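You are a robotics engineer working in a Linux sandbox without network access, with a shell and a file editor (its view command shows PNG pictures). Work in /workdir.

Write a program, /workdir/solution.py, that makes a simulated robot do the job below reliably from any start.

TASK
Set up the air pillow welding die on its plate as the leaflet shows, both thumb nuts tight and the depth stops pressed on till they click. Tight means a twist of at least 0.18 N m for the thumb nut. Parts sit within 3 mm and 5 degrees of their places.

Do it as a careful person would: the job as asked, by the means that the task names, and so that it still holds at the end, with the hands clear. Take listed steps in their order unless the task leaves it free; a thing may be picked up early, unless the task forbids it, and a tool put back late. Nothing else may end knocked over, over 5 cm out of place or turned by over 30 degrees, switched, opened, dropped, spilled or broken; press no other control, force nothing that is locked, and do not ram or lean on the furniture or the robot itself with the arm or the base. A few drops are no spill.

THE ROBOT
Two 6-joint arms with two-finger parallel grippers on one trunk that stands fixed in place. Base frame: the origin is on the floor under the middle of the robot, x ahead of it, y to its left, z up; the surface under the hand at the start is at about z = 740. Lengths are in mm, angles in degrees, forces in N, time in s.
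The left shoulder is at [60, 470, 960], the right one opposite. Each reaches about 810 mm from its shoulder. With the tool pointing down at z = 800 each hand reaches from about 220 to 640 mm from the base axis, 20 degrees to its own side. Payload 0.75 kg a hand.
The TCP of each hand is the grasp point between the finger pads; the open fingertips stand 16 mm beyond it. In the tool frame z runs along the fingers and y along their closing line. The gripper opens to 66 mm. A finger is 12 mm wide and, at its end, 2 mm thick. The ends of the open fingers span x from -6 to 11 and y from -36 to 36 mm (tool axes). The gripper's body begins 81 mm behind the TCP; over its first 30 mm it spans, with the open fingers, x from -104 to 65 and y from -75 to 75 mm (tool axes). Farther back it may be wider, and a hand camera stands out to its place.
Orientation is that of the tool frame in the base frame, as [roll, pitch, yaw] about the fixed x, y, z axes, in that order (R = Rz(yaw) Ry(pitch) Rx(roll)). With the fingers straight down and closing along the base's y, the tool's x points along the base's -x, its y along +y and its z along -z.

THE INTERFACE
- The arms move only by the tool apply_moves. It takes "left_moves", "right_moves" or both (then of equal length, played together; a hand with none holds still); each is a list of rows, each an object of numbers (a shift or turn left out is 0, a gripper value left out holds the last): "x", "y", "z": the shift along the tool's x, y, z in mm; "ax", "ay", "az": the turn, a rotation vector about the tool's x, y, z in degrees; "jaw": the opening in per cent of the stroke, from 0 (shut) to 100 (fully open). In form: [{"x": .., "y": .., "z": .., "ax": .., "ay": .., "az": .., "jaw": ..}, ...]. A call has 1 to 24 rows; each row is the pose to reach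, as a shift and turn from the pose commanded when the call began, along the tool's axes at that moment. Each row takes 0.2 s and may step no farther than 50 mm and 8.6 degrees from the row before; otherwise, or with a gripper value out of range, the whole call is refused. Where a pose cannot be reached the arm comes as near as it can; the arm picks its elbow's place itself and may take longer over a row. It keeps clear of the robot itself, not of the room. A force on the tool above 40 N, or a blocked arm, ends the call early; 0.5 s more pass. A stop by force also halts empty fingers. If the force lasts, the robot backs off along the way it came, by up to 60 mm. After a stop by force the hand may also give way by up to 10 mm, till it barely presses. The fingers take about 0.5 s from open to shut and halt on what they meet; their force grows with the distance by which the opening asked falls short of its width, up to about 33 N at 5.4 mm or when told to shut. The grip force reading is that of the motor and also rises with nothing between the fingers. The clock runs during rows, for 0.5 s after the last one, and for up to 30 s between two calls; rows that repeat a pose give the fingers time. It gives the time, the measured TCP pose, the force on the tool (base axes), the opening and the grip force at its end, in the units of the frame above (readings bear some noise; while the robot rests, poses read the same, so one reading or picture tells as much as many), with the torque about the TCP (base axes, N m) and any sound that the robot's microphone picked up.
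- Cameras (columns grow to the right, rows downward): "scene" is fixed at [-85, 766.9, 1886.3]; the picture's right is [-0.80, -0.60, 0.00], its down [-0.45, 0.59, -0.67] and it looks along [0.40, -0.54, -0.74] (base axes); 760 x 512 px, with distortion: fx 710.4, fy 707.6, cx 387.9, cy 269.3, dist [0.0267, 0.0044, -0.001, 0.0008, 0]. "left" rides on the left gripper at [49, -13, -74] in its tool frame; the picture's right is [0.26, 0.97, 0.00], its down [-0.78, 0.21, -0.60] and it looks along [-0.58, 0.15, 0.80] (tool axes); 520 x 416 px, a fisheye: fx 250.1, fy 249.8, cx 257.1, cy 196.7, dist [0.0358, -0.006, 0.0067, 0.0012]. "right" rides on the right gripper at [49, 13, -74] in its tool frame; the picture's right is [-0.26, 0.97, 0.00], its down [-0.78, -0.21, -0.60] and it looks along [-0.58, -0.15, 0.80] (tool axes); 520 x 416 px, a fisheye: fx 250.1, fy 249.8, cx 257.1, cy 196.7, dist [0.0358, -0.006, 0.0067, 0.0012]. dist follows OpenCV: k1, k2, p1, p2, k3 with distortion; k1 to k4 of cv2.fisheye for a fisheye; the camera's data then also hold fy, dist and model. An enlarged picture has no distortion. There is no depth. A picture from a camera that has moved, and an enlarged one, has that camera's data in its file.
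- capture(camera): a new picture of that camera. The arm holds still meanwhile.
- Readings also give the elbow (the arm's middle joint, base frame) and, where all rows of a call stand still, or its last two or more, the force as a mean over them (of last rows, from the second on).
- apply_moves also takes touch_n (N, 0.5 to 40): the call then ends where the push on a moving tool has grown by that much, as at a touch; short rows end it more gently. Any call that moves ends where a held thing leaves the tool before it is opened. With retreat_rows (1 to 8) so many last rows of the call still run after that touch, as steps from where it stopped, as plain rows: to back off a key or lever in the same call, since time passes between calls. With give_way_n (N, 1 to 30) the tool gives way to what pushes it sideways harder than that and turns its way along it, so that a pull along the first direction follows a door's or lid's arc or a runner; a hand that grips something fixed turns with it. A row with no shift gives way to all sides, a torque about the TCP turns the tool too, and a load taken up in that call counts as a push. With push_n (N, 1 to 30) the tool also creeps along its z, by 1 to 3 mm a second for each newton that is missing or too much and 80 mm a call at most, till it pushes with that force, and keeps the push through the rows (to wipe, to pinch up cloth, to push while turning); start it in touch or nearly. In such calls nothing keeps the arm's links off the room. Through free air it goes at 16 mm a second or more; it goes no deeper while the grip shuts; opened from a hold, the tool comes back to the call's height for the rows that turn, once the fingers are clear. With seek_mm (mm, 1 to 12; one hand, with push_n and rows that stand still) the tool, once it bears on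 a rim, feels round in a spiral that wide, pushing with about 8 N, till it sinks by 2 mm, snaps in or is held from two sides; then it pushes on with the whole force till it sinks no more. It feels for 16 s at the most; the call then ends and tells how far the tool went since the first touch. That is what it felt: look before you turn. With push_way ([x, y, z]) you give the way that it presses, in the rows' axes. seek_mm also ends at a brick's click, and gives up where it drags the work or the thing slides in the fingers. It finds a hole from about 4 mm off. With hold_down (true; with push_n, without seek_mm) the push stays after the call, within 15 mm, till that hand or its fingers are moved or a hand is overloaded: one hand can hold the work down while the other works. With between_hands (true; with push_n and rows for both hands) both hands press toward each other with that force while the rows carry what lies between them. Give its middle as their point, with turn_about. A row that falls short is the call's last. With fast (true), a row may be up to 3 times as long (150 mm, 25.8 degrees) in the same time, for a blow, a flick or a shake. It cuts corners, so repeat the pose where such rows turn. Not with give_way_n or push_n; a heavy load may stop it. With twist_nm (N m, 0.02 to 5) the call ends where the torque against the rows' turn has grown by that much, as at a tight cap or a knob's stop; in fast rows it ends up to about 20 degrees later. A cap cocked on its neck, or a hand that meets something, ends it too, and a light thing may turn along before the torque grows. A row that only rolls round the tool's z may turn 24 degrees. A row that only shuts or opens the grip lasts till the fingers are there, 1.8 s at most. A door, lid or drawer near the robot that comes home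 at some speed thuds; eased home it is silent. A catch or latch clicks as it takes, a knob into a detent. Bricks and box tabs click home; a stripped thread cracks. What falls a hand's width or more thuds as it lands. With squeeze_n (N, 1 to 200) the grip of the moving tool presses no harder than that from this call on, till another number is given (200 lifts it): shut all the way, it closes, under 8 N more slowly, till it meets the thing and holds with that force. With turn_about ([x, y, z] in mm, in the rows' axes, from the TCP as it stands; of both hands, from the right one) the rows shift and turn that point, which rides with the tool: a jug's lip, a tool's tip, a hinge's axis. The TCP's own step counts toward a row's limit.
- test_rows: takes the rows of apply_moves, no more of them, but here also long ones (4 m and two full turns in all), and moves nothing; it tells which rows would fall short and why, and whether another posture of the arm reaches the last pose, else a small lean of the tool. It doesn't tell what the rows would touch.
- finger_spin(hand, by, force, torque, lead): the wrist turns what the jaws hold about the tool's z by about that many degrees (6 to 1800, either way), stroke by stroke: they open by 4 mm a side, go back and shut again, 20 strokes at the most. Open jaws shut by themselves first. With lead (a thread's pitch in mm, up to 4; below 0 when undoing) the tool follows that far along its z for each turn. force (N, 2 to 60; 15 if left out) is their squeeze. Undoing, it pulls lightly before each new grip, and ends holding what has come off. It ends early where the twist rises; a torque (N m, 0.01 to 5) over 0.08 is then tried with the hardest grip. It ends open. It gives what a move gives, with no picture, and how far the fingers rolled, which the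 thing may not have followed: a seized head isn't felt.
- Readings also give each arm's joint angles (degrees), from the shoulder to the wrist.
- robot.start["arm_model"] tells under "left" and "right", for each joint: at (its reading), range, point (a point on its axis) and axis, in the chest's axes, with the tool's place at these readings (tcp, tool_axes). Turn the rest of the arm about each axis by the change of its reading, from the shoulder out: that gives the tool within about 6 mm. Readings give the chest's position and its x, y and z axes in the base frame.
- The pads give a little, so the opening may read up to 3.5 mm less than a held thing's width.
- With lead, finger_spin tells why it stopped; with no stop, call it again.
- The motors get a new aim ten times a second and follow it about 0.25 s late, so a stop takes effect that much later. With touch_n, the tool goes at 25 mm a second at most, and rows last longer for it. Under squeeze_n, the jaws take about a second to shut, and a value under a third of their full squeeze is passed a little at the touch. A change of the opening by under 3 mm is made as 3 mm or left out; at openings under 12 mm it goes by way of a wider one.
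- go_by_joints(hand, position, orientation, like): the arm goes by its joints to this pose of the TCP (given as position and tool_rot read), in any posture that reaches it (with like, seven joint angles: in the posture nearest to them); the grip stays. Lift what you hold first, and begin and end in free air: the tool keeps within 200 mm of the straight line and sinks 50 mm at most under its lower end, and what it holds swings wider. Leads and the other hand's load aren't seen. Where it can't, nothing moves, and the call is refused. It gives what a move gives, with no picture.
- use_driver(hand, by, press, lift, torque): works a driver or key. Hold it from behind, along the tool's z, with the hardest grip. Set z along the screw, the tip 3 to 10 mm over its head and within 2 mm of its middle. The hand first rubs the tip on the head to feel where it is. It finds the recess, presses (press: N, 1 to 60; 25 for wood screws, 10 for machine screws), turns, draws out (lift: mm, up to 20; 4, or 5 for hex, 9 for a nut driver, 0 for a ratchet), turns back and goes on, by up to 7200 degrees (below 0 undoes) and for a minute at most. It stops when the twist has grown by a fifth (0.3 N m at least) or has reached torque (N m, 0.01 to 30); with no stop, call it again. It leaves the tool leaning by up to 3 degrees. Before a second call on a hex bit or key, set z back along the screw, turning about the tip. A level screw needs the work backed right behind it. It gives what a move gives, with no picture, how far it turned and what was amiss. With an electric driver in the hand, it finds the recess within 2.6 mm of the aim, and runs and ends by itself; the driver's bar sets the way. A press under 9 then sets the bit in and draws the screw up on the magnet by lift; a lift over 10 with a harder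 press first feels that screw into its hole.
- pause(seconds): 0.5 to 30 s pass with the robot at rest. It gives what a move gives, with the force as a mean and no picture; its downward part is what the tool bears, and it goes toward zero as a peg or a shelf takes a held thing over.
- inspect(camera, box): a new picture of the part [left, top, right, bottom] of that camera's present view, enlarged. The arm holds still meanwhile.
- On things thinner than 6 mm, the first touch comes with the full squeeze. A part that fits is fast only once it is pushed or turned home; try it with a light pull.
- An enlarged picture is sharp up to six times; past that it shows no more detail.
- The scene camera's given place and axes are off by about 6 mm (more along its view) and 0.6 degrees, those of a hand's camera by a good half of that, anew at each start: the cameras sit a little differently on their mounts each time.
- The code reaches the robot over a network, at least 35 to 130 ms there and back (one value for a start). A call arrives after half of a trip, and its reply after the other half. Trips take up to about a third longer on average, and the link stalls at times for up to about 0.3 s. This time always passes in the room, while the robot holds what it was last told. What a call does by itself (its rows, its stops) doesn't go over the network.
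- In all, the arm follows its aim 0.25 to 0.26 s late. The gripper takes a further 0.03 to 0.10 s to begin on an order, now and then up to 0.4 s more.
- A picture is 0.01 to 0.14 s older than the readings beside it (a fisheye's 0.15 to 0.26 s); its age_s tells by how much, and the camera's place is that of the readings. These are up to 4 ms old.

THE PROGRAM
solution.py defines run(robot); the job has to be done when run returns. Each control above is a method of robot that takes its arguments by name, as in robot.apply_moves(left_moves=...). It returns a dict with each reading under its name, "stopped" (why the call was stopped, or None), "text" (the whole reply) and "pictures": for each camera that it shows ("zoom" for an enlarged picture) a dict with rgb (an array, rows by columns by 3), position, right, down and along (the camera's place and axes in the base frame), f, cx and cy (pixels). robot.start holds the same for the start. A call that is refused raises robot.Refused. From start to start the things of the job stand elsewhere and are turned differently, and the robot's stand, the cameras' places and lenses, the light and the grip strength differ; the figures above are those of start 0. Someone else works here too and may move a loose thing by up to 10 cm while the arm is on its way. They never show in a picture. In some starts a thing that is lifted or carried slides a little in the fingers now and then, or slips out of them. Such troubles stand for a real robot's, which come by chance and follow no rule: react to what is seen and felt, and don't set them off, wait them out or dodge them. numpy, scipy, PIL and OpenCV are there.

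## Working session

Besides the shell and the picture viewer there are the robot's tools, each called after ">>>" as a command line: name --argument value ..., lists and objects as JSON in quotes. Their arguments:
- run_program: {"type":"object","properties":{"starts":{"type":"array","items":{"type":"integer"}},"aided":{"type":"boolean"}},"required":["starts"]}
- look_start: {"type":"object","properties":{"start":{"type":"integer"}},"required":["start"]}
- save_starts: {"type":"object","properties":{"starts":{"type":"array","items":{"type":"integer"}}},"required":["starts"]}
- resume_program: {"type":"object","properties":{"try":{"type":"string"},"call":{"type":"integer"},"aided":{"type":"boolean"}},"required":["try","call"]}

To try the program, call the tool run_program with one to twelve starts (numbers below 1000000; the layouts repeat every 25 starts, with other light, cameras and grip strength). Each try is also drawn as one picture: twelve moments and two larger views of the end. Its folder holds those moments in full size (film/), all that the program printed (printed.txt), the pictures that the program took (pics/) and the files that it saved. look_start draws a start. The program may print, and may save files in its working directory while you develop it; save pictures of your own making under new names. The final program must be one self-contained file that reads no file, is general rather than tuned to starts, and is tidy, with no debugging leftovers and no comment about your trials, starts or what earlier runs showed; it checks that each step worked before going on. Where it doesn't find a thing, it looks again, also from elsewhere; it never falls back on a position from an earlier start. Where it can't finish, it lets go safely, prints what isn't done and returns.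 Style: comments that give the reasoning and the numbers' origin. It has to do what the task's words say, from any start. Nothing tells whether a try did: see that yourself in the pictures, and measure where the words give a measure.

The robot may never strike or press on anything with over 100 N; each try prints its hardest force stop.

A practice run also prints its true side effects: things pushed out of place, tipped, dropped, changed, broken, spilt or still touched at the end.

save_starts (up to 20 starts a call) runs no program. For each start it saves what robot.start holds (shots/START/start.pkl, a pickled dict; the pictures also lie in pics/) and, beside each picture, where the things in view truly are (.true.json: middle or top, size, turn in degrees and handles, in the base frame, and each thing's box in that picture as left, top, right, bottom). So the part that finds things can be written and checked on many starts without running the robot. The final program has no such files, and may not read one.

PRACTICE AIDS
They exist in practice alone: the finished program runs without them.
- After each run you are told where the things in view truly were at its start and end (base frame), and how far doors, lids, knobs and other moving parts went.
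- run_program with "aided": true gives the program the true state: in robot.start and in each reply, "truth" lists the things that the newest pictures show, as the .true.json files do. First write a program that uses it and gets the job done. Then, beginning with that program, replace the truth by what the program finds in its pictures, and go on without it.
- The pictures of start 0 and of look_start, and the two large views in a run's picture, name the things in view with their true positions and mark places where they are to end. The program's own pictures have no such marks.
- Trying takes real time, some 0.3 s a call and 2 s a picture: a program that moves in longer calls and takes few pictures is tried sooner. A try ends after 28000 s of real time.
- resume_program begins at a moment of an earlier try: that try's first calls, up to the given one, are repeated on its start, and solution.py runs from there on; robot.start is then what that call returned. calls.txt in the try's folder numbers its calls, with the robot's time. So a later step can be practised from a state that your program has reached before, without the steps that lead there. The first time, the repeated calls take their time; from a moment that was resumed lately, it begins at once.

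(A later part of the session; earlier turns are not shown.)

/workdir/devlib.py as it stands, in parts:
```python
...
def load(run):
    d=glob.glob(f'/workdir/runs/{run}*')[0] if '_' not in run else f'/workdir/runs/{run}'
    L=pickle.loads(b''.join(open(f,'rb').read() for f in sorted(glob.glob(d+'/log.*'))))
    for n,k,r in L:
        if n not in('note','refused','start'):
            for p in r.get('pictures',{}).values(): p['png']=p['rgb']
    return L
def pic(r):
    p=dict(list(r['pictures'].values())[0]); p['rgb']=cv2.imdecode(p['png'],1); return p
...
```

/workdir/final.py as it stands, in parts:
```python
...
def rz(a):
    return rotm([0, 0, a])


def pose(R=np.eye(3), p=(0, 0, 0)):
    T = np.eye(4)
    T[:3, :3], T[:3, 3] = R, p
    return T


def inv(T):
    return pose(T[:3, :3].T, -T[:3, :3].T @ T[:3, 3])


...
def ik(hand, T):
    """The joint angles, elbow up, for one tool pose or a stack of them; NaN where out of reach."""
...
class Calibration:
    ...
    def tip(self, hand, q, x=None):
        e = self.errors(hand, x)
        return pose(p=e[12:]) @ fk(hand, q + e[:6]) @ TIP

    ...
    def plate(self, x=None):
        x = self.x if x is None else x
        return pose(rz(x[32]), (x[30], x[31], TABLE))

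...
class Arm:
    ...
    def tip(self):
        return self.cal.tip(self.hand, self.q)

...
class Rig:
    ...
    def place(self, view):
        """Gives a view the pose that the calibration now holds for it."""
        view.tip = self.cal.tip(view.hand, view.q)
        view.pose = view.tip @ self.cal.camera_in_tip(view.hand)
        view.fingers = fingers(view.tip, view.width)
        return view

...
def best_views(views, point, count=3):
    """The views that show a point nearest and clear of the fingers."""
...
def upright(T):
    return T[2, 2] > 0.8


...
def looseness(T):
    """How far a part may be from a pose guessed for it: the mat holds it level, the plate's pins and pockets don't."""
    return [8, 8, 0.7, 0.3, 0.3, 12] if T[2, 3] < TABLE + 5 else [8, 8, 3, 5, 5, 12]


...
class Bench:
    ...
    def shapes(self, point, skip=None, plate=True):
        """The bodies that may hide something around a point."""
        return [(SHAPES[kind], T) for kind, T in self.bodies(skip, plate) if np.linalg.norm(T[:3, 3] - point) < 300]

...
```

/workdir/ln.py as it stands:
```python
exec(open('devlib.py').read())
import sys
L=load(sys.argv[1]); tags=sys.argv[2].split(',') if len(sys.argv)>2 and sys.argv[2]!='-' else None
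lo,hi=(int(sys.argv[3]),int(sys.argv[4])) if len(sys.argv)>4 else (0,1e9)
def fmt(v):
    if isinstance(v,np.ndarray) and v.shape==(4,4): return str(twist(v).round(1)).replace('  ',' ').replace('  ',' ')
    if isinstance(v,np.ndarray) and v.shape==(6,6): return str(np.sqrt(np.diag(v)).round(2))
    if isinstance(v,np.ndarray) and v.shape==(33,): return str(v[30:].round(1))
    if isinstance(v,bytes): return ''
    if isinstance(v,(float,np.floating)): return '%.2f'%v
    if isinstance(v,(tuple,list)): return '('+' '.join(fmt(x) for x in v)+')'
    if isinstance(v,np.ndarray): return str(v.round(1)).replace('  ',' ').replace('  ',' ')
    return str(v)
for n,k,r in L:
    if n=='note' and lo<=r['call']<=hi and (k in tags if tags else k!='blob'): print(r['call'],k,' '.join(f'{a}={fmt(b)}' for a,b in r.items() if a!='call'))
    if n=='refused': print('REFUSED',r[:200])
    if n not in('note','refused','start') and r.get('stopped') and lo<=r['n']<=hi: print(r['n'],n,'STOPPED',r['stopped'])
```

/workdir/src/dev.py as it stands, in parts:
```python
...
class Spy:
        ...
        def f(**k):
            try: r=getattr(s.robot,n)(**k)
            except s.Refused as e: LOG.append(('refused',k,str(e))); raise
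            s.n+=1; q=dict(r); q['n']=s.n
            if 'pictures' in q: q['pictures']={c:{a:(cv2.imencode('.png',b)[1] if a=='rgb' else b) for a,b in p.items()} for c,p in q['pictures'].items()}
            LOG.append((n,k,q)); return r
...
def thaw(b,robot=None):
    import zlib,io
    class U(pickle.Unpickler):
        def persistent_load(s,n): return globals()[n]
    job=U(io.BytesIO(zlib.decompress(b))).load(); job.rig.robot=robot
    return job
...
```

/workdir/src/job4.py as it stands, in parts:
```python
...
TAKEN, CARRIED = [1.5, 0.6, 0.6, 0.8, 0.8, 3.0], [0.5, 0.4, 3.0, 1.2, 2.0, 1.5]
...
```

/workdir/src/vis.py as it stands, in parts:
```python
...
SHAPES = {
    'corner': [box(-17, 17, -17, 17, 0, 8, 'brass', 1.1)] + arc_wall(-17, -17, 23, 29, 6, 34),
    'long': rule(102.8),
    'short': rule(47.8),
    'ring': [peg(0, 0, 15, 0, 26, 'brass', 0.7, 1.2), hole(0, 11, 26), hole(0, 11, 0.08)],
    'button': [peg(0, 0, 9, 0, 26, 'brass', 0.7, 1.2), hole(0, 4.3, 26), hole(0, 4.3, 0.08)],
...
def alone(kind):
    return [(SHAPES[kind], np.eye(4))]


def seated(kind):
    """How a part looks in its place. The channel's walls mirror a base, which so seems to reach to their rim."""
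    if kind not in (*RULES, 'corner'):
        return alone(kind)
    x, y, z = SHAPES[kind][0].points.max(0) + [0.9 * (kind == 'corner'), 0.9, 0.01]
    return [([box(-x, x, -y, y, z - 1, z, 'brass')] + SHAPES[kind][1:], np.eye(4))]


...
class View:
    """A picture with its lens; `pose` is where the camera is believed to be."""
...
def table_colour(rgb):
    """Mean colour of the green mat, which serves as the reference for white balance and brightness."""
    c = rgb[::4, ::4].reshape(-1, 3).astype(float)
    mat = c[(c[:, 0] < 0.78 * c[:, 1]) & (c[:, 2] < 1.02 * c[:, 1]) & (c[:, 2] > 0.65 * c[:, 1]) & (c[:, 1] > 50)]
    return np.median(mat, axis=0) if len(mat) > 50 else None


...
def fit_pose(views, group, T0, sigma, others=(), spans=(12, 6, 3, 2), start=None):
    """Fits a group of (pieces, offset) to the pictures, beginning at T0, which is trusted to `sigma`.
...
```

```bash
cd /workdir; ls runs/047_start133 runs/047_start133/film; cat runs/047_start133/printed.txt; python ln.py 047_start133 plan,spot,shut,load,lower,seat,trouble 280 620 | cut -c1-330
```

```text
runs/047_start133:
calls.txt
film
film.png
log.00
log.01
pics
printed.txt
solution.py

runs/047_start133/film:
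00_0s.png
01_46s.png
02_87s.png
03_137s.png
04_211s.png
05_324s.png
06_449s.png
07_616s.png
08_758s.png
09_938s.png
10_1098s.png
11_1338s.png
The die is set up.
280 spot kind=corner T0=[507.8 344.2 740. 0. 0. 3.1] T=[507.6 342.8 739.8 -0. 0. 3. ] share=0.86 count=56
287 shut width=6.50 held=[ -0. -2. 19.2 -69. -166.2 0.1] tip=[509.4 344.6 759.1 64.7 167.9 0.2]
289 load kind=corner d=[ 0.9 0.2 -0.1 -0.2 0.3 -0.3] share=0.71 count=228 cov=[0.2  0.13 0.48 0.37 0.48 0.21] width=6.50
297 load kind=corner d=[ 0.1 -0.1 -0.2 0. 0.7 -0. ] share=0.89 count=285 cov=[0.25 0.16 0.67 0.35 0.5  0.21] width=6.50
302 lower kind=corner p=[0.7 0.4 0. 0.1 0.2 0.1] high=0.02 force=(2.90 -3.30 8.80)
310 seat kind=corner error=[-0.3 0.4 1. -0.8 -0.1 -0.2] share=0.92 count=278
310 plan kind=corner cost=0.14 hand=left tilt=0 skew=0 T=[ 419.4 366.2 740.  0. -0. -110.7] end=[295.7 120.8 750. 0. 0. 89.8]
313 spot kind=corner T0=[ 419.4 366.2 740.  0. -0. -110.7] T=[ 419.5 367. 739.8 0.  0. -109.2] share=0.85 count=55
320 shut width=6.50 held=[ 0.2 -2. 18.5 -68.6 -166.3 0.1] tip=[420.7 365.3 758.3 175.3 40.3 0. ]
322 load kind=corner d=[ 0.5 0.5 -0.3 -0.4 0.5 2.1] share=0.69 count=229 cov=[0.18 0.12 0.43 0.33 0.52 0.24] width=6.50
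331 load kind=corner d=[-0.5 1.1 -3.6 2.1 1.3 0.1] share=0.75 count=249 cov=[0.22 0.17 0.55 0.35 0.45 0.24] width=6.50
334 lower kind=corner p=[ 0.9 0.8 -1. 0. -0.1 -0.1] high=-1.02 force=(-4.00 4.90 2.20)
342 seat kind=corner error=[ 0.1 -0. 1.4 -0.4 0.3 -0.1] share=0.84 count=251
342 plan kind=corner cost=0.25 hand=right tilt=0 skew=0 T=[ 594.3 -440.6 740. -0.  0. 61. ] end=[ 294.9 -121. 750.  0.  0. 179.8]
346 spot kind=corner T0=[ 594.3 -440.6 740. -0.  0. 61. ] T=[ 594.6 -439.5 739.7 0.  0. 59. ] share=0.95 count=60
353 shut width=6.50 held=[ -0. -2. 19. -68.8 -166.2 0. ] tip=[ 593.8 -437.2 758.8 -22. 178.6 0. ]
355 load kind=corner d=[ 1.2 -0.5 -0.3 -0.8 0.2 -0.3] share=0.72 count=225 cov=[0.12 0.17 0.47 0.36 0.38 0.22] width=6.50
364 load kind=corner d=[ 0. 0.6 -4. 1. 0.1 -0.3] share=0.61 count=190 cov=[0.16 0.22 0.63 0.42 0.45 0.25] width=6.50
365 lower kind=corner p=[ 1.3 0.3 1. -0.2 0. 0.1] high=1.03 force=(-5.50 -6.20 7.00)
373 seat kind=corner error=[-0.1 -0. 1.7 0.4 -0.7 0.2] share=0.84 count=251
373 plan kind=corner cost=2.60 hand=right tilt=0 skew=0 T=[ 415.8 -406. 740. -0.  0. 61.1] end=[ 420. -400. 740. 0. 0. 135.]
376 spot kind=corner T0=[ 415.8 -406. 740. -0.  0. 61.1] T=[ 414.8 -406.1 739.7 0.  0. 61.4] share=0.75 count=48
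383 shut width=6.50 held=[ -0.6 -1.9 18. -68.7 -166.2 0.3] tip=[ 413.3 -404. 757.8 -25.7 178.  0.1]
385 load kind=corner d=[ 3.7 1. -0.5 0.5 -0.8 1.9] share=0.59 count=173 cov=[0.13 0.19 0.5  0.55 0.51 0.25] width=6.50
394 plan kind=corner cost=0.40 hand=right tilt=0 skew=0 T=[ 419.2 -400. 740.  0.  0. 135. ] end=[ 426.9 -121.7 750. -0. -0. -90.2]
397 spot kind=corner T0=[ 419.2 -400. 740.  0.  0. 135. ] T=[ 417.2 -400.6 739.8 -0. -0. 133.2] share=0.57 count=36
404 shut width=6.50 held=[ -0.6 2. 18.1 166. -69.2 0. ] tip=[ 415.7 -400. 758. 129.4 125. -0.1]
406 load kind=corner d=[ 2.1 1.9 0.1 1.1 -1.9 -1. ] share=0.57 count=183 cov=[0.15 0.17 0.48 0.54 0.37 0.25] width=6.50
414 load kind=corner d=[-0.1 -0.1 -5.7 -0.4 -0.9 -0.3] share=0.64 count=189 cov=[0.2  0.22 0.68 0.59 0.51 0.25] width=6.50
417 lower kind=corner p=[-0.5 -1. 1.4 -0.3 0.1 -0. ] high=1.43 force=(-2.90 -1.50 10.00)
425 seat kind=corner error=[-0. -0.2 1.3 -0.2 0.4 0.1] share=0.60 count=178
429 seat kind=corner error=[ 0. -0.4 1.2 -0.1 0.5 0.1] share=0.51 count=151
433 seat kind=corner error=[-0.1 -0.1 1.3 -1.4 0.7 0.3] share=0.68 count=208
433 plan kind=long cost=0.60 hand=left tilt=-8 skew=0 T=[487. 285.6 740.1 -0.1 -0.1 179.6] end=[436.1 -0. 750. 0. 0. 89.9]
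437 spot kind=long T0=[487. 285.6 740.1 0. -0. -0.4] T=[486.5 285. 739.8 0.1 -0. -0.4] share=1.00 count=137
446 shut width=5.70 held=[ -1.4 0. 15.4 0. 172.2 -0.2] tip=[ 486.7 284.7 755.5 -0.7 -172.2 -0. ]
448 load kind=long d=[-0. 0.3 -0. 0.2 0. -0. ] share=0.65 count=230 cov=[0.49 0.06 0.29 0.18 0.27 0.08] width=5.70
457 load kind=long d=[ 0. 0.3 0.1 -0. -0. 0.4] share=0.72 count=237 cov=[0.47 0.07 0.29 0.16 0.26 0.11] width=5.70
460 lower kind=long p=[-1.1 -1.9 10.6 -0.6 0.4 -0.2] high=-8.42 force=(7.30 -9.00 -4.10)
467 lower kind=long p=[-0.5 -1.1 0.7 0. 0.3 0. ] high=0.67 force=(-11.30 13.50 3.20)
475 seat kind=long error=[-0. -0.2 1.4 0.1 1.4 0. ] share=1.00 count=315
475 plan kind=long cost=0.28 hand=left tilt=0 skew=0 T=[553.4 226. 740.1 -0. -0.1 6.7] end=[286.1 -0.1 750. -0. -0. -90.1]
478 spot kind=long T0=[553.4 226. 740.1 -0. -0.1 6.7] T=[553.8 225.2 739.9 0. -0.1 6.6] share=1.00 count=131
489 shut width=5.70 held=[ -0.6 0. 13.2 0.1 -180.  0. ] tip=[553.1 225.3 753.2 -10.3 179.6 0. ]
491 load kind=long d=[-0. 0.5 0. 0. 0. -0.3] share=0.70 count=185 cov=[0.5  0.09 0.3  0.27 0.29 0.09] width=5.70
499 load kind=long d=[-0. -0.1 0. 0. 0. 0.1] share=0.81 count=187 cov=[0.5  0.09 0.29 0.26 0.29 0.1 ] width=5.70
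500 lower kind=long p=[-1.6 0.8 18.9 -0.1 0.3 -0.2] high=-0.11 force=(-2.30 5.20 -1.50)
504 lower kind=long p=[ 0.2 0.4 0.8 -0.1 -0.3 -0.1] high=0.80 force=(-3.90 13.50 3.90)
512 seat kind=long error=[-0. -0.7 1.5 0.2 1.4 -0. ] share=0.99 count=304
512 plan kind=short cost=13.14 hand=right tilt=-32 skew=0 T=[ 402.8 -224.1 740.  0.  0.1 159.1] end=[520. 0. 740. -0. -0. -90.]
516 spot kind=short T0=[ 402.8 -224.1 740. -0.1 0. -20.9] T=[ 401.9 -224.4 739.8 -0.1 0. -21. ] share=0.99 count=93
525 shut width=5.30 held=[ -7.6 -0. 14. -0. 148.3 0.2] tip=[ 403. -224.1 755.8 -27.1 -146.1 -7.7]
527 load kind=short d=[ 0.3 0.4 -0. -0. 0. 0.1] share=0.71 count=188 cov=[0.21 0.07 0.26 0.18 0.29 0.11] width=5.30
538 plan kind=short cost=5.74 hand=left tilt=-32 skew=0 T=[519.3 -0. 740. -0. -0. -90. ] end=[361.5 129.9 750. 0. 0. -0.1]
542 spot kind=short T0=[519.3 -0. 740. 0. 0. 90. ] T=[519.4 -0.7 739.7 0. -0. 90.5] share=0.96 count=92
551 shut width=5.30 held=[ -8.1 -0. 12.9 0.3 148. 0.3] tip=[ 519.4 -1.2 755.5 109.3 -109.1 31.6]
553 load kind=short d=[-0.3 0.7 -0. 0.1 0. -0.3] share=0.80 count=304 cov=[0.26 0.07 0.28 0.14 0.29 0.12] width=5.30
563 load kind=short d=[-0.2 0. 0. 0.1 0. -0.1] share=0.85 count=286 cov=[0.21 0.06 0.26 0.14 0.29 0.1 ] width=5.30
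564 lower kind=short p=[-0.7 0.6 17. 0.2 0. 0. ] high=-2.03 force=(5.80 -3.20 -1.50)
567 lower kind=short p=[-1.2 1.1 -0.1 -0. 0.1 -0. ] high=-0.09 force=(-10.10 7.60 4.80)
575 seat kind=short error=[-1.3 0.4 1.3 0. 0.1 -0. ] share=0.98 count=317
575 plan kind=short cost=3.27 hand=right tilt=24 skew=0 T=[ 664.1 -216.4 740.2 -0.  0. 26.4] end=[ 360.9 -130. 750.  0.  0. -0.1]
579 spot kind=short T0=[ 664.1 -216.4 740.2 -0.  0. 26.4] T=[ 665.8 -215. 739.8 -0.  0. 26.2] share=1.00 count=85
586 shut width=5.30 held=[ 6.3 -0. 14. -0. -156. -0.1] tip=[ 666.4 -214.1 755.1 -35.5 152.1 7.7]
588 load kind=short d=[0.3 0.5 0.1 0.1 0.1 0.2] share=0.81 count=197 cov=[0.18 0.08 0.29 0.17 0.26 0.1 ] width=5.30
596 load kind=short d=[-0. 0.1 0. 0. 0. 0. ] share=0.76 count=167 cov=[0.19 0.08 0.28 0.17 0.26 0.1 ] width=5.30
599 lower kind=short p=[ 1. -0.8 18.4 -0. 0. 0.1] high=-0.63 force=(-2.20 -2.20 2.30)
601 lower kind=short p=[-0.4 -0.5 1.8 0. 0.2 0.3] high=1.79 force=(-5.60 -5.70 7.40)
609 seat kind=short error=[ 0. 0. 1.6 -0.2 -0.4 0.1] share=0.99 count=254
609 plan kind=ring cost=0.53 hand=left tilt=0 skew=0 T=[ 577.3 390.9 740.  0. -0. -176.6] end=[ 335.3 98.9 758. -0. -0. -100.1]
613 spot kind=ring T0=[577.3 390.9 740. -0. -0. -26.6] T=[576.5 390.3 739.9 -0. 0.1 -26.4] share=0.93 count=75
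620 shut width=28.90 held=[ 0.2 0.  6.8 0.1 -179.7 0.1] tip=[576.3 389.7 746.6 41.1 175. -0.2]
```

View /workdir/runs/047_start133/film.png

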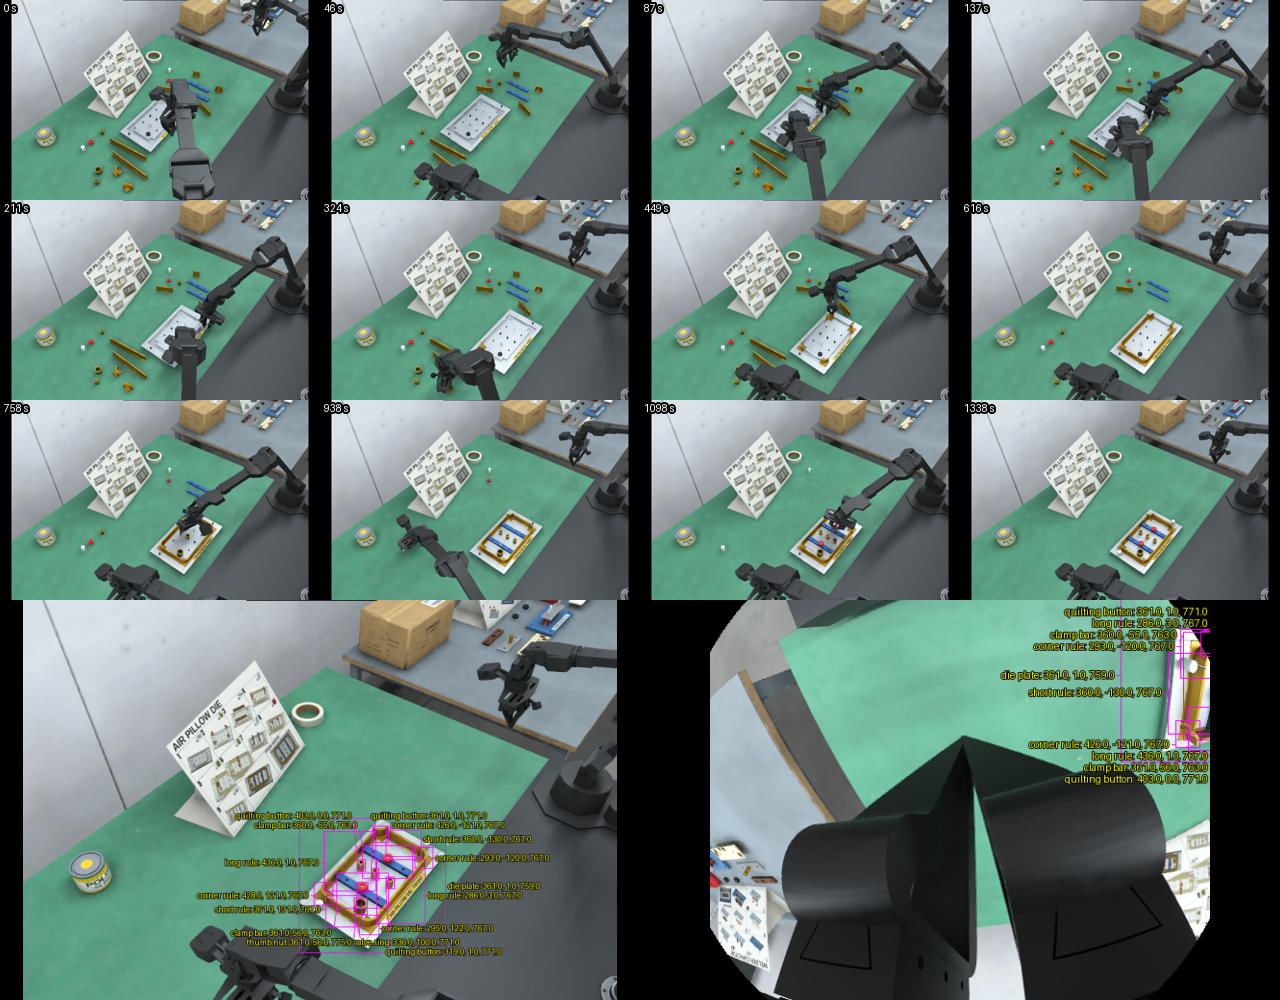

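```bash
cd /workdir; cat src/job1.py; python ln.py 047_start133 blob 0 100 | cut -c1-200
```

```text
# ---------------------------------------------------------------- finding things
CELL = 2.0  # the grain of all maps


def clear_of(view, bodies=()):
    """The pixels in which neither the fingers nor any of the bodies show."""
    mask = np.ones(view.rgb.shape[:2], np.uint8)
    for pieces, T in view.fingers + list(bodies):
        for p in pieces:
            a, b = p.points[p.edges[:, 0]], p.points[p.edges[:, 1]]
            points = move(T, np.vstack([a + (b - a) * k for k in np.linspace(0, 1, 6)]))
            uv = view.project(points[(points - view.pose[:3, 3]) @ view.pose[:3, 2] > 0])
            if len(uv):
                cv2.fillConvexPoly(mask, cv2.convexHull(uv.astype(np.int32)), 0)
    return cv2.erode(mask, np.ones((7, 7)))


def votes(views, P, ignored=()):
    """For each material, in how many views each of the points P shows it, apart from the bodies to be ignored."""
    total = {}
    for view in views:
        uv = view.project(P).astype(np.float32)
        sample = lambda image: cv2.remap(image.astype(np.float32), uv[..., 0], uv[..., 1], cv2.INTER_LINEAR)
        near = np.linalg.norm(P - view.pose[:3, 3], axis=-1) < 480  # beyond that a pixel is wider than a cell
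        weight = view.inside(uv) * sample(clear_of(view, ignored)) * near
        like = likeness(view.rgb * view.gain)
        like['green'] *= view.rgb[..., 1] * view.gain[1] > 0.45  # the robot's black parts mirror the mat dimly
        for name, image in like.items():
            total[name] = total.get(name, 0) + weight * sample(image)
    return total


def best_views(views, point, count=3):
    """The views that show a point nearest and clear of the fingers."""
    def worth(view):
        uv = view.project(point + np.array([[0, 0, 0], [12, 0, 0], [-12, 0, 0], [0, 12, 0], [0, -12, 0], [0, 0, 20]]))
        uv = uv[view.inside(uv, 8)].astype(int)
        return clear_of(view)[uv[:, 1], uv[:, 0]].sum() / np.linalg.norm(point - view.pose[:3, 3])
    return sorted(views, key=worth, reverse=True)[:count]


def resting(kind, down):
    """A part's pose when it lies on its own direction `down`, with the middle of its footprint at the origin."""
    axis = np.cross(down, [0, 0, -1]) + [1e-9, 0, 0]
    R = rotm(np.degrees(np.arctan2(np.hypot(*down[:2]), -down[2])) * unit(axis))
    P = CLOUDS[kind] @ R.T
    return pose(R, -np.r_[(P.min(0) + P.max(0))[:2] / 2, P[:, 2].min()])


# The faces of each part's hull that it can come to lie on when it topples.
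TOPPLED = {kind: [resting(kind, down) for down in faces] for kind, faces in {
    'corner': [(-1, 0, 0), (0, -1, 0), (26, 0, 5), (0, 26, 5), (-26, -26, 23), (0, 0, 1)],
    'long': [(0, 26, 5)], 'short': [(0, 26, 5)], 'bar': [(0, 1, 0)],
    'ring': [(1, 0, 0)], 'button': [(1, 0, 0)], 'nut': [(1, 0, 0), (0, 0, 1)], 'stop': [(1, 0, 0), (0, 0, 1)]}.items()}


def upright(T):
    return T[2, 2] > 0.8


def lowest(kind, T):
    return move(T, CLOUDS[kind])[:, 2].min()


def grounded(kind, T):
    """A fitted pose, raised as far as it takes to keep the part out of the mat."""
    return lifted(T, max(TABLE - lowest(kind, T), 0))


def at_rest(kind, T):
    """Whether a part lies on the mat and leans on nothing: then its middle is as low as in one of its rests."""
    z = move(T, CLOUDS[kind])[:, 2] - TABLE
    return abs(z.min()) < 4 and any(abs(z.mean() - z.min() - move(rest, CLOUDS[kind])[:, 2].mean()) < 2
                                    for rest in [np.eye(4)] + TOPPLED[kind])


def spun(kind, T, angle):
    """A part's pose after a turn about the vertical through its middle."""
    middle = move(T, CLOUDS[kind].mean(0))
    return pose(rz(angle), middle) @ pose(p=-middle) @ T


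class Part:
    """A loose part, with the share of its outline that was found and a score for weighing it against other fits."""
    def __init__(self, kind, T, share=1.0, count=0):
        self.kind, self.T, self.share, self.score = kind, T, share, count * share ** 2
        self.count = count  # dev


class Blob:
    """Neighbouring cells over a floor that show one colour from all sides."""
    def __init__(self, colour, cells, floor):
        (x, y), (a, b), angle = cv2.minAreaRect(cells.astype(np.float32))
        self.colour, self.middle = colour, np.array([x, y, floor])
        self.size = len(cells)  # dev
        self.length, self.angle = max(a, b), angle + 90 * (b > a)

    def may_be(self, kind):
        return COLOUR[kind] == self.colour and self.length < 1.3 * np.ptp(CLOUDS[kind], axis=0).max() + 25

    def rests(self, kind, rests):
        """Guesses at a part that lies on the blob's floor in one of its rests."""
        for rest in rests:
            length = np.ptp(move(rest, CLOUDS[kind])[:, :2], axis=0).max()
            span = LIKE_AFTER.get(kind, 1) if abs(rest[2, 2]) > 0.8 else 360
            for turn in range(0, span * (self.length > 0.6 * length - 6), 45 if length < 60 else 180):
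                T = pose(rz(self.angle + turn), self.middle)
                yield kind, rest, T, looseness(T)

    def tumbles(self, kind, views, others, relief):
        """Guesses at a part that lies anyhow: poses in which it fills the space that shows its colour in all views.

        They climb there by random steps, each from a random pose.
        """
        centre = CLOUDS[kind].mean(0)
        points = CHANCE.choice(CLOUDS[kind], 100) - centre
        radius = np.linalg.norm(points, axis=1).max()
        corner, side = np.r_[self.middle[:2] - 1.5 * radius - 20, TABLE - 2], int(1.5 * radius + 20)
        P = corner + CELL * np.moveaxis(np.indices((side, side, 45)), 0, -1)
        flat = P.reshape(side, -1, 3)
        seen = votes(views, flat, [body for body in others if body[0][0].colour == self.colour != 'pale'])
        worth = (2 * seen[self.colour] - sum(seen.values())).reshape(P.shape[:3])
        worth[P[..., 2] < relief.top[2][relief.cells(P.reshape(-1, 3))].reshape(worth.shape) - 4] = -len(views)

        def rate(R, p):
            voxels = np.rint((points @ R.transpose(0, 2, 1) + p[:, None] - corner) / CELL).astype(int)
            return worth[tuple(np.clip(voxels, 0, np.array(worth.shape) - 1).T)].mean(0)

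        if radius > 40:  # a long part runs along the blob
            R = Rot.from_euler('ZYX', CHANCE.uniform(-1, 1, (300, 3)) * [8, 25, 180] + [self.angle, 0, 0], degrees=True)
        else:
            R = Rot.random(300, CHANCE)
        R, p = R.as_matrix(), self.middle + [0, 0, 10] + CHANCE.normal(0, 5, (300, 3))
        rating = rate(R, p)
        for step in np.geomspace(7, 0.7, 150):
            turn = CHANCE.normal(0, step, (300, 3)) / [min(radius, 20), radius, radius]
            R1, p1 = R @ Rot.from_rotvec(turn).as_matrix(), p + CHANCE.normal(0, step / 2, (300, 3))
            better = rate(R1, p1) > rating
            R[better], p[better] = R1[better], p1[better]
            rating[better] = rate(R[better], p[better])
        chosen, axes = [], slice(0 if kind == 'corner' else 2, 3)
        for i in np.argsort(-rating)[:np.count_nonzero(rating > 0.3)]:
            if len(chosen) < 10 and all(np.abs(R[i][:, axes] - R[j][:, axes]).max() > 0.35 for j in chosen):
                chosen.append(i)
                yield kind, pose(p=-centre), pose(R[i], p[i]), [5, 5, 5, 12, 12, 12]


def identify(views, guesses, others):
    """Of the guesses, the part that explains most of the outline seen, and explains it best."""
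    best = Part(None, None, 0.0)
    for kind, rest, T, sigma in guesses:
        fit = fit_pose(views, [(SHAPES[kind], rest)], T, sigma, others, (10, 5, 3, 2))
        part = Part(kind, grounded(kind, fit.T @ rest), fit.share, fit.count)
        if fit.count > 15 and part.score > best.score:
            best = part
    return best


def looseness(T):
    """How far a part may be from a pose guessed for it: the mat holds it level, the plate's pins and pockets don't."""
    return [8, 8, 0.7, 0.3, 0.3, 12] if T[2, 3] < TABLE + 5 else [8, 8, 3, 5, 5, 12]
60 blob colour=brass at=[490. 285.9 740. ] n=928 found=(long 0.98 236)
60 blob colour=brass at=[555.1 226.2 740. ] n=922 found=(long 0.97 305)
60 blob colour=brass at=[ 667.8 -215.6 740. ] n=440 found=(short 0.97 118)
60 blob colour=brass at=[ 403.1 -224.9 740. ] n=431 found=(short 0.86 136)
60 blob colour=brass at=[509. 343. 740.] n=312 found=(corner 0.93 97)
60 blob colour=brass at=[ 596.4 -441.6 740. ] n=305 found=(corner 0.96 100)
60 blob colour=brass at=[420.1 366.2 740. ] n=301 found=(corner 0.93 99)
60 blob colour=brass at=[ 417.8 -408.4 740. ] n=288 found=(corner 0.62 57)
60 blob colour=brass at=[581. 390. 740.] n=177 found=(ring 0.99 93)
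60 blob colour=brass at=[545. 435. 740.] n=52 found=(button 1.00 58)
60 blob colour=brass at=[ 632. -314. 740.] n=52 found=(button 0.71 46)
60 blob colour=brass at=[726. 228. 740.] n=52 found=(button 1.00 61)
60 blob colour=blue at=[ 493. -297.9 740. ] n=687 found=(bar 0.84 170)
60 blob colour=blue at=[ 533. -363.6 740. ] n=683 found=(bar 0.85 192)
60 blob colour=red at=[731. 302. 740.] n=165 found=(nut 0.99 74)
60 blob colour=red at=[ 700. -296. 740.] n=154 found=(nut 0.77 60)
60 blob colour=pale at=[ 815.7 -210.8 740. ] n=824 found=(None 0.00 0)
60 blob colour=pale at=[755.2 99.4 740. ] n=592 found=(None 0.00 0)
60 blob colour=pale at=[ 861. -418. 740.] n=178 found=(None 0.00 0)
60 blob colour=pale at=[ 663. -115. 740.] n=113 found=(None 0.00 0)
60 blob colour=pale at=[730. 351. 740.] n=96 found=(stop 1.00 49)
60 blob colour=pale at=[ 753. -374. 740.] n=94 found=(stop 0.87 41)
60 blob colour=pale at=[662. 104. 740.] n=51 found=(None 0.00 0)
60 blob colour=pale at=[662. 154. 740.] n=39 found=(None 0.00 0)
```

```bash
cd /workdir; cat > t57.py <<'E'
exec(open('devlib.py').read())
# quarter-turn margins of corners: hover picture, pictures in the fingers, seat pictures
part=int(sys.argv[1]); out=[]
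for d in sorted(sum((glob.glob(f'runs/{r}*') for r in ('042','043','046','047')),[]))[part::2]:
    L=load(d.split('/')[1]); recent=[]; last=None; job=None; x=None; prev=None
    for n,k,r in L:
        if n in('capture','inspect'):
            recent.append((k['camera'],r,last[k['camera']+'_width'])); recent=recent[-2:]
        elif n not in('note','refused') and 'left_position' in r: last=r
        if n!='note': continue
        if k=='ck':
            job=thaw(r['state']); x=job.cal.x.copy()
            if r['name']=='p3': break
        if k=='plate': x=r['x']
        def views(m):
            job.cal.x=x; V=[]
            for h,rr,w in recent[-m:]:
                p=pic(rr)
                if not V: mat=table_colour(p['rgb']); mat=job.arms[h].mat if mat is None else mat
                v=View(p,mat=mat); v.hand=h; v.width=w; v.q=ik(h,v.given@inv(job.cal.mount[h])); V.append(job.rig.place(v))
            return V
        if k=='spot' and r['kind']=='corner' and prev=='plan' and upright(r['T']):
            V=views(1); T=r['T']; others=[b for b in job.shapes(T[:3,3]) if np.linalg.norm(b[1][:3,3]-T[:3,3])>15]
            F=[fit_pose(V,alone('corner'),T@pose(rz(a)),looseness(T),others,(16,8,4,2)) for a in (0,90,180,270)]
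            out.append(('hover',d[5:],r['call'],[(f.share,f.count) for f in F]))
        if k=='shut': shut=r
        if k=='load' and r['kind']=='corner' and prev=='shut':
            V=views(2); T=V[0].tip@shut['held']; others=[b for b in job.shapes(T[:3,3]) if np.linalg.norm(b[1][:3,3]-T[:3,3])>15]
            F=[fit_pose(V,alone('corner'),T@pose(rz(a)),TAKEN,others,(10,5,3,2)) for a in (0,90,180,270)]
            out.append(('taken',d[5:],r['call'],[(f.share,f.count) for f in F]))
        if k=='plan': end=r['end']
        if k=='seat' and r['kind']=='corner':
            V=views(2); pl=min(job.places[:4],key=lambda p:np.linalg.norm((job.cal.plate()@p.T-end)[:3,3])); T=job.cal.plate()@pl.T
            others=job.shapes(T[:3,3],pl)
            F=[fit_pose(V,seated('corner'),T@pose(rz(a)),[2,2,2,2,2,3],others,(8,4,2,2)) for a in (0,90,180,270)]
            out.append(('seat',d[5:],r['call'],[(f.share,f.count) for f in F]))
        if k in('plan','spot','shut','load'): prev=k
    del L
pickle.dump(out,open(f'_q{part}.pk','wb'))
E
export OMP_NUM_THREADS=1; time (python t57.py 0 & python t57.py 1; wait)
cat > t58.py <<'E'
import pickle,numpy as np
np.set_printoptions(suppress=True,linewidth=200,precision=2)
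R=pickle.load(open('_q0.pk','rb'))+pickle.load(open('_q1.pk','rb'))
for tag in('hover','taken','seat'):
    r=[(F[0][0]-max(x[0] for x in F[1:]),d,c,F) for t,d,c,F in R if t==tag]; r.sort(key=lambda x:x[0])
    print(tag,len(r),'margin',np.percentile([x[0] for x in r],[0,2,10,50,90]),'own',np.percentile([x[3][0][0] for x in r],[0,2,10,50]),'rival',[np.percentile([x[3][k][0] for x in r],[50,90,98]) for k in (1,2,3)])
    for m,d,c,F in r[:9]: print('  ',d,c,round(m,2),[(round(s,2),n) for s,n in F])
E
python t58.py
```

```text
hover 282 margin [-0.13 -0.    0.06  0.17  0.38] own [0.   0.66 0.77 0.88] rival [array([0.55, 0.64, 0.7 ]), array([0.71, 0.75, 0.79]), array([0.52, 0.66, 0.71])]
   047_start133 376 -0.13 [(0.75, 48), (0.48, 31), (0.88, 53), (0.56, 36)]
   047_start133 397 -0.12 [(0.73, 45), (0.59, 37), (0.84, 54), (0.54, 35)]
   042_start60 345 -0.02 [(0.73, 44), (0.52, 32), (0.75, 48), (0.48, 31)]
   047_start127 343 -0.02 [(0.69, 40), (0.54, 32), (0.7, 43), (0.45, 27)]
   043_start77 387 -0.01 [(0.67, 40), (0.5, 32), (0.68, 42), (0.39, 24)]
   047_start127 395 -0.01 [(0.65, 37), (0.54, 32), (0.66, 40), (0.38, 23)]
   042_start54 382 -0.0 [(0.7, 43), (0.62, 40), (0.71, 46), (0.5, 30)]
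   042_start37 313 0.0 [(0.0, 0), (0.0, 0), (0.0, 0), (0.0, 0)]
   043_start91 393 0.0 [(0.0, 0), (0.0, 0), (0.0, 0), (0.0, 0)]
taken 206 margin [-0.19 -0.14 -0.06  0.07  0.15] own [0.57 0.65 0.7  0.81] rival [array([0.69, 0.73, 0.75]), array([0.75, 0.82, 0.84]), array([0.68, 0.73, 0.78])]
   047_start133 385 -0.19 [(0.59, 173), (0.63, 150), (0.78, 249), (0.62, 153)]
   047_start109 295 -0.16 [(0.69, 223), (0.72, 184), (0.86, 213), (0.68, 177)]
   042_start52 308 -0.14 [(0.67, 226), (0.65, 179), (0.82, 213), (0.64, 176)]
   047_start137 287 -0.14 [(0.74, 234), (0.68, 185), (0.87, 214), (0.64, 178)]
   047_start133 406 -0.14 [(0.57, 183), (0.6, 150), (0.7, 216), (0.63, 156)]
   046_start111 291 -0.13 [(0.71, 223), (0.7, 183), (0.84, 208), (0.68, 180)]
   047_start125 314 -0.13 [(0.68, 218), (0.72, 181), (0.81, 203), (0.69, 179)]
   043_start91 336 -0.13 [(0.66, 211), (0.7, 183), (0.78, 197), (0.65, 175)]
   043_start90 301 -0.11 [(0.69, 223), (0.69, 176), (0.8, 193), (0.66, 172)]
seat 193 margin [-0.25  0.09  0.15  0.22  0.25] own [0.5  0.68 0.8  0.87] rival [array([0.52, 0.58, 0.67]), array([0.66, 0.69, 0.7 ]), array([0.53, 0.65, 0.67])]
   047_start133 429 -0.25 [(0.51, 151), (0.48, 148), (0.76, 247), (0.46, 76)]
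   047_start133 425 0.01 [(0.6, 178), (0.57, 82), (0.59, 94), (0.32, 65)]
   047_start133 433 0.06 [(0.68, 208), (0.59, 95), (0.62, 166), (0.43, 73)]
   042_start64 359 0.08 [(0.67, 148), (0.39, 62), (0.6, 184), (0.44, 139)]
   046_start110 363 0.09 [(0.75, 175), (0.41, 60), (0.66, 202), (0.28, 54)]
   047_start125 494 0.1 [(0.69, 161), (0.52, 145), (0.59, 179), (0.42, 107)]
   042_start60 373 0.1 [(0.73, 177), (0.37, 56), (0.63, 158), (0.27, 46)]
   042_start30 434 0.13 [(0.8, 209), (0.6, 173), (0.67, 205), (0.44, 116)]
   046_start110 331 0.14 [(0.81, 249), (0.4, 103), (0.68, 211), (0.65, 193)]
real	1m24.459s
user	2m23.818s
sys	0m4.347s
```

```bash
cd /workdir; cat > t59.py <<'E'
exec(open('devlib.py').read())
# collects views of corners: survey, hover, seat
part=int(sys.argv[1]); import os; os.makedirs('cord',exist_ok=True)
for d in sorted(sum((glob.glob(f'runs/{r}*') for r in ('039','042','043','046','047')),[]))[part::2]:
    L=load(d.split('/')[1]); recent=[]; last=None; st=None; x=None; prev=None; out=[]; allv=[]
    for n,k,r in L:
        if n in('capture','inspect'):
            p=dict(list(r['pictures'].values())[0]); p.pop('rgb')
            recent.append((k['camera'],p,last[k['camera']+'_width'])); allv.append(recent[-1]); recent=recent[-2:]
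        elif n not in('note','refused') and 'left_position' in r: last=r
        if n!='note': continue
        if k=='ck':
            st=r['state']; job=thaw(st); x=job.cal.x.copy()
            if r['name']=='survey': out.append(dict(tag='survey',state=st,x=x,pics=allv[4:32],call=r['call']))
            if r['name']=='p3': break
        if k=='plate': x=r['x']
        if k=='spot' and r['kind']=='corner' and prev=='plan' and upright(r['T']) and r['share']>0.5: out.append(dict(tag='hover',state=st,x=x,pics=recent[-1:],T=r['T'],call=r['call']))
        if k=='plan': end=r['end']
        if k=='seat' and r['kind']=='corner': out.append(dict(tag='seat',state=st,x=x,pics=list(recent),T=end,call=r['call']))
        if k in('plan','spot','shut','load'): prev=k
    pickle.dump(out,open(f'cord/{d[5:]}.pk','wb')); del L
E
export OMP_NUM_THREADS=1; time (python t59.py 0 & python t59.py 1; wait)
cat > t60.py <<'E'
exec(open('devlib.py').read())
def prep(e):
    job=thaw(e['state']); job.cal.x=e['x']; V=[]; mats={h:a.mat for h,a in job.arms.items()}
    for h,p,w in e['pics']:
        p=dict(p); p['rgb']=cv2.imdecode(p['png'],1)
        if p.get('model')=='fisheye':
            m=table_colour(p['rgb']); mats[h]=mats[h] if m is None else m
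        v=View(p,mat=mats[h]); v.hand=h; v.width=w; v.q=ik(h,v.given@inv(job.cal.mount[h])); V.append(job.rig.place(v))
    return job,V
def wall(V,T,others,s=0.5):
    base,*w=SHAPES['corner']
    f=fit_pose(V,[(w,np.eye(4))],T,[s,s,s,.5,.5,1],others+[([base],T)],(3,2)); return (f.share,f.count)
if __name__=='__main__' and len(sys.argv)>1:
  part=int(sys.argv[1]); out=[]
  for f in sorted(glob.glob('cord/*.pk'))[part::2]:
    for e in pickle.load(open(f,'rb')):
        job,V=prep(e)
        if e['tag']=='hover':
            T=e['T']; others=[b for b in job.shapes(T[:3,3]) if np.linalg.norm(b[1][:3,3]-T[:3,3])>15]
            out.append(('hover',f[5:-3],e['call'],[wall(V,T@pose(rz(a)),others) for a in (0,90,180,270)]))
        if e['tag']=='seat':
            pl=min(job.places[:4],key=lambda p:np.linalg.norm((job.cal.plate()@p.T-e['T'])[:3,3])); T=job.cal.plate()@pl.T
            others=job.shapes(T[:3,3],pl)
            out.append(('seat',f[5:-3],e['call'],[wall(V,T@pose(rz(a)),others,1) for a in (0,90,180,270)]))
        if e['tag']=='survey':
            for p in job.loose:
                if p.kind=='corner':
                    others=job.shapes(p.T[:3,3],p); W=best_views(V,p.T[:3,3],6)
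                    F=np.array([[(lambda f:(f.share,f.count))(fit_pose([v],alone('corner'),p.T@pose(rz(a)),looseness(p.T),others,(10,5,3,2))) for v in W] for a in (0,90,180,270)])
                    out.append(('taken',f[5:-3],p.T[:2,3].round(),[(x[:,0].mean(),x[:,1].sum()) for x in F]))
  pickle.dump(out,open(f'_q{part}.pk','wb'))
E
time (python t60.py 0 & python t60.py 1; wait); python t58.py
```

```text
hover 329 margin [-0.94  0.38  0.47  0.61  0.81] own [0.   0.78 0.83 0.94] rival [array([0.07, 0.36, 0.44]), array([0.12, 0.3 , 0.35]), array([0.06, 0.38, 0.43])]
   047_start133 376 -0.94 [(0.0, 0), (0.0, 0), (0.94, 16), (0.33, 8)]
   047_start133 397 -0.63 [(0.12, 2), (0.17, 4), (0.75, 12), (0.0, 0)]
   039_start38 436 0.13 [(0.41, 7), (0.28, 7), (0.0, 0), (0.0, 0)]
   039_start38 349 0.31 [(0.56, 10), (0.0, 0), (0.0, 0), (0.25, 6)]
   047_start140 397 0.35 [(0.79, 15), (0.0, 0), (0.22, 4), (0.44, 11)]
   047_start126 380 0.36 [(0.86, 12), (0.5, 8), (0.0, 0), (0.0, 0)]
   042_start54 318 0.38 [(0.88, 14), (0.5, 11), (0.0, 0), (0.0, 0)]
   039_start26 382 0.38 [(0.86, 12), (0.47, 9), (0.0, 0), (0.0, 0)]
   047_start126 465 0.38 [(0.82, 14), (0.44, 11), (0.32, 6), (0.0, 0)]
taken 240 margin [-0.17  0.11  0.15  0.21  0.28] own [0.62 0.64 0.74 0.86] rival [array([0.52, 0.62, 0.66]), array([0.63, 0.7 , 0.75]), array([0.52, 0.63, 0.66])]
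   047_start133 [ 416. -406.] -0.17 [(np.float64(0.68), np.float64(125.0)), (np.float64(0.48), np.float64(98.0)), (np.float64(0.85), np.float64(154.0)), (np.float64(0.52), np.float64(102.0))]
   046_start111 [491. 366.] 0.03 [(np.float64(0.7), np.float64(143.0)), (np.float64(0.48), np.float64(93.0)), (np.float64(0.67), np.float64(109.0)), (np.float64(0.44), np.float64(89.0))]
   039_start38 [397. 356.] 0.07 [(np.float64(0.7), np.float64(129.0)), (np.float64(0.47), np.float64(70.0)), (np.float64(0.63), np.float64(95.0)), (np.float64(0.47), np.float64(74.0))]
   046_start110 [458. 349.] 0.08 [(np.float64(0.68), np.float64(146.0)), (np.float64(0.6), np.float64(110.0)), (np.float64(0.57), np.float64(107.0)), (np.float64(0.54), np.float64(95.0))]
   039_start43 [382. 367.] 0.11 [(np.float64(0.72), np.float64(143.0)), (np.float64(0.42), np.float64(87.0)), (np.float64(0.61), np.float64(110.0)), (np.float64(0.42), np.float64(91.0))]
   047_start125 [ 523. -425.] 0.11 [(np.float64(0.77), np.float64(146.0)), (np.float64(0.48), np.float64(72.0)), (np.float64(0.66), np.float64(104.0)), (np.float64(0.53), np.float64(85.0))]
   046_start113 [396. 357.] 0.12 [(np.float64(0.8), np.float64(147.0)), (np.float64(0.55), np.float64(88.0)), (np.float64(0.68), np.float64(108.0)), (np.float64(0.49), np.float64(82.0))]
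   046_start119 [404. 357.] 0.12 [(np.float64(0.87), np.float64(153.0)), (np.float64(0.62), np.float64(104.0)), (np.float64(0.75), np.float64(115.0)), (np.float64(0.58), np.float64(93.0))]
   042_start60 [546. 359.] 0.13 [(np.float64(0.77), np.float64(124.0)), (np.float64(0.45), np.float64(86.0)), (np.float64(0.64), np.float64(100.0)), (np.float64(0.49), np.float64(86.0))]
seat 241 margin [-0.89  0.42  0.61  0.7   0.77] own [0.07 0.67 0.88 0.92] rival [array([0.12, 0.27, 0.33]), array([0.06, 0.16, 0.23]), array([0.12, 0.23, 0.28])]
   047_start133 425 -0.89 [(0.07, 5), (0.19, 15), (0.97, 60), (0.1, 10)]
   047_start133 433 -0.72 [(0.08, 6), (0.22, 20), (0.8, 59), (0.1, 10)]
   047_start133 429 -0.69 [(0.23, 24), (0.11, 7), (0.92, 101), (0.07, 5)]
   046_start117 399 -0.08 [(0.4, 27), (0.48, 35), (0.0, 0), (0.04, 4)]
   042_start54 315 0.29 [(0.44, 32), (0.05, 5), (0.03, 2), (0.15, 13)]
   039_start26 411 0.45 [(0.86, 54), (0.41, 28), (0.15, 9), (0.06, 6)]
   047_start133 373 0.51 [(0.73, 54), (0.06, 6), (0.07, 5), (0.22, 18)]
   042_start54 347 0.53 [(0.85, 57), (0.33, 27), (0.13, 10), (0.08, 8)]
   043_start37 413 0.53 [(0.92, 69), (0.39, 36), (0.01, 1), (0.1, 10)]
real	0m6.374s
user	0m6.330s
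sys	0m4.418s

real	1m16.502s
user	2m28.281s
sys	0m0.460s
```

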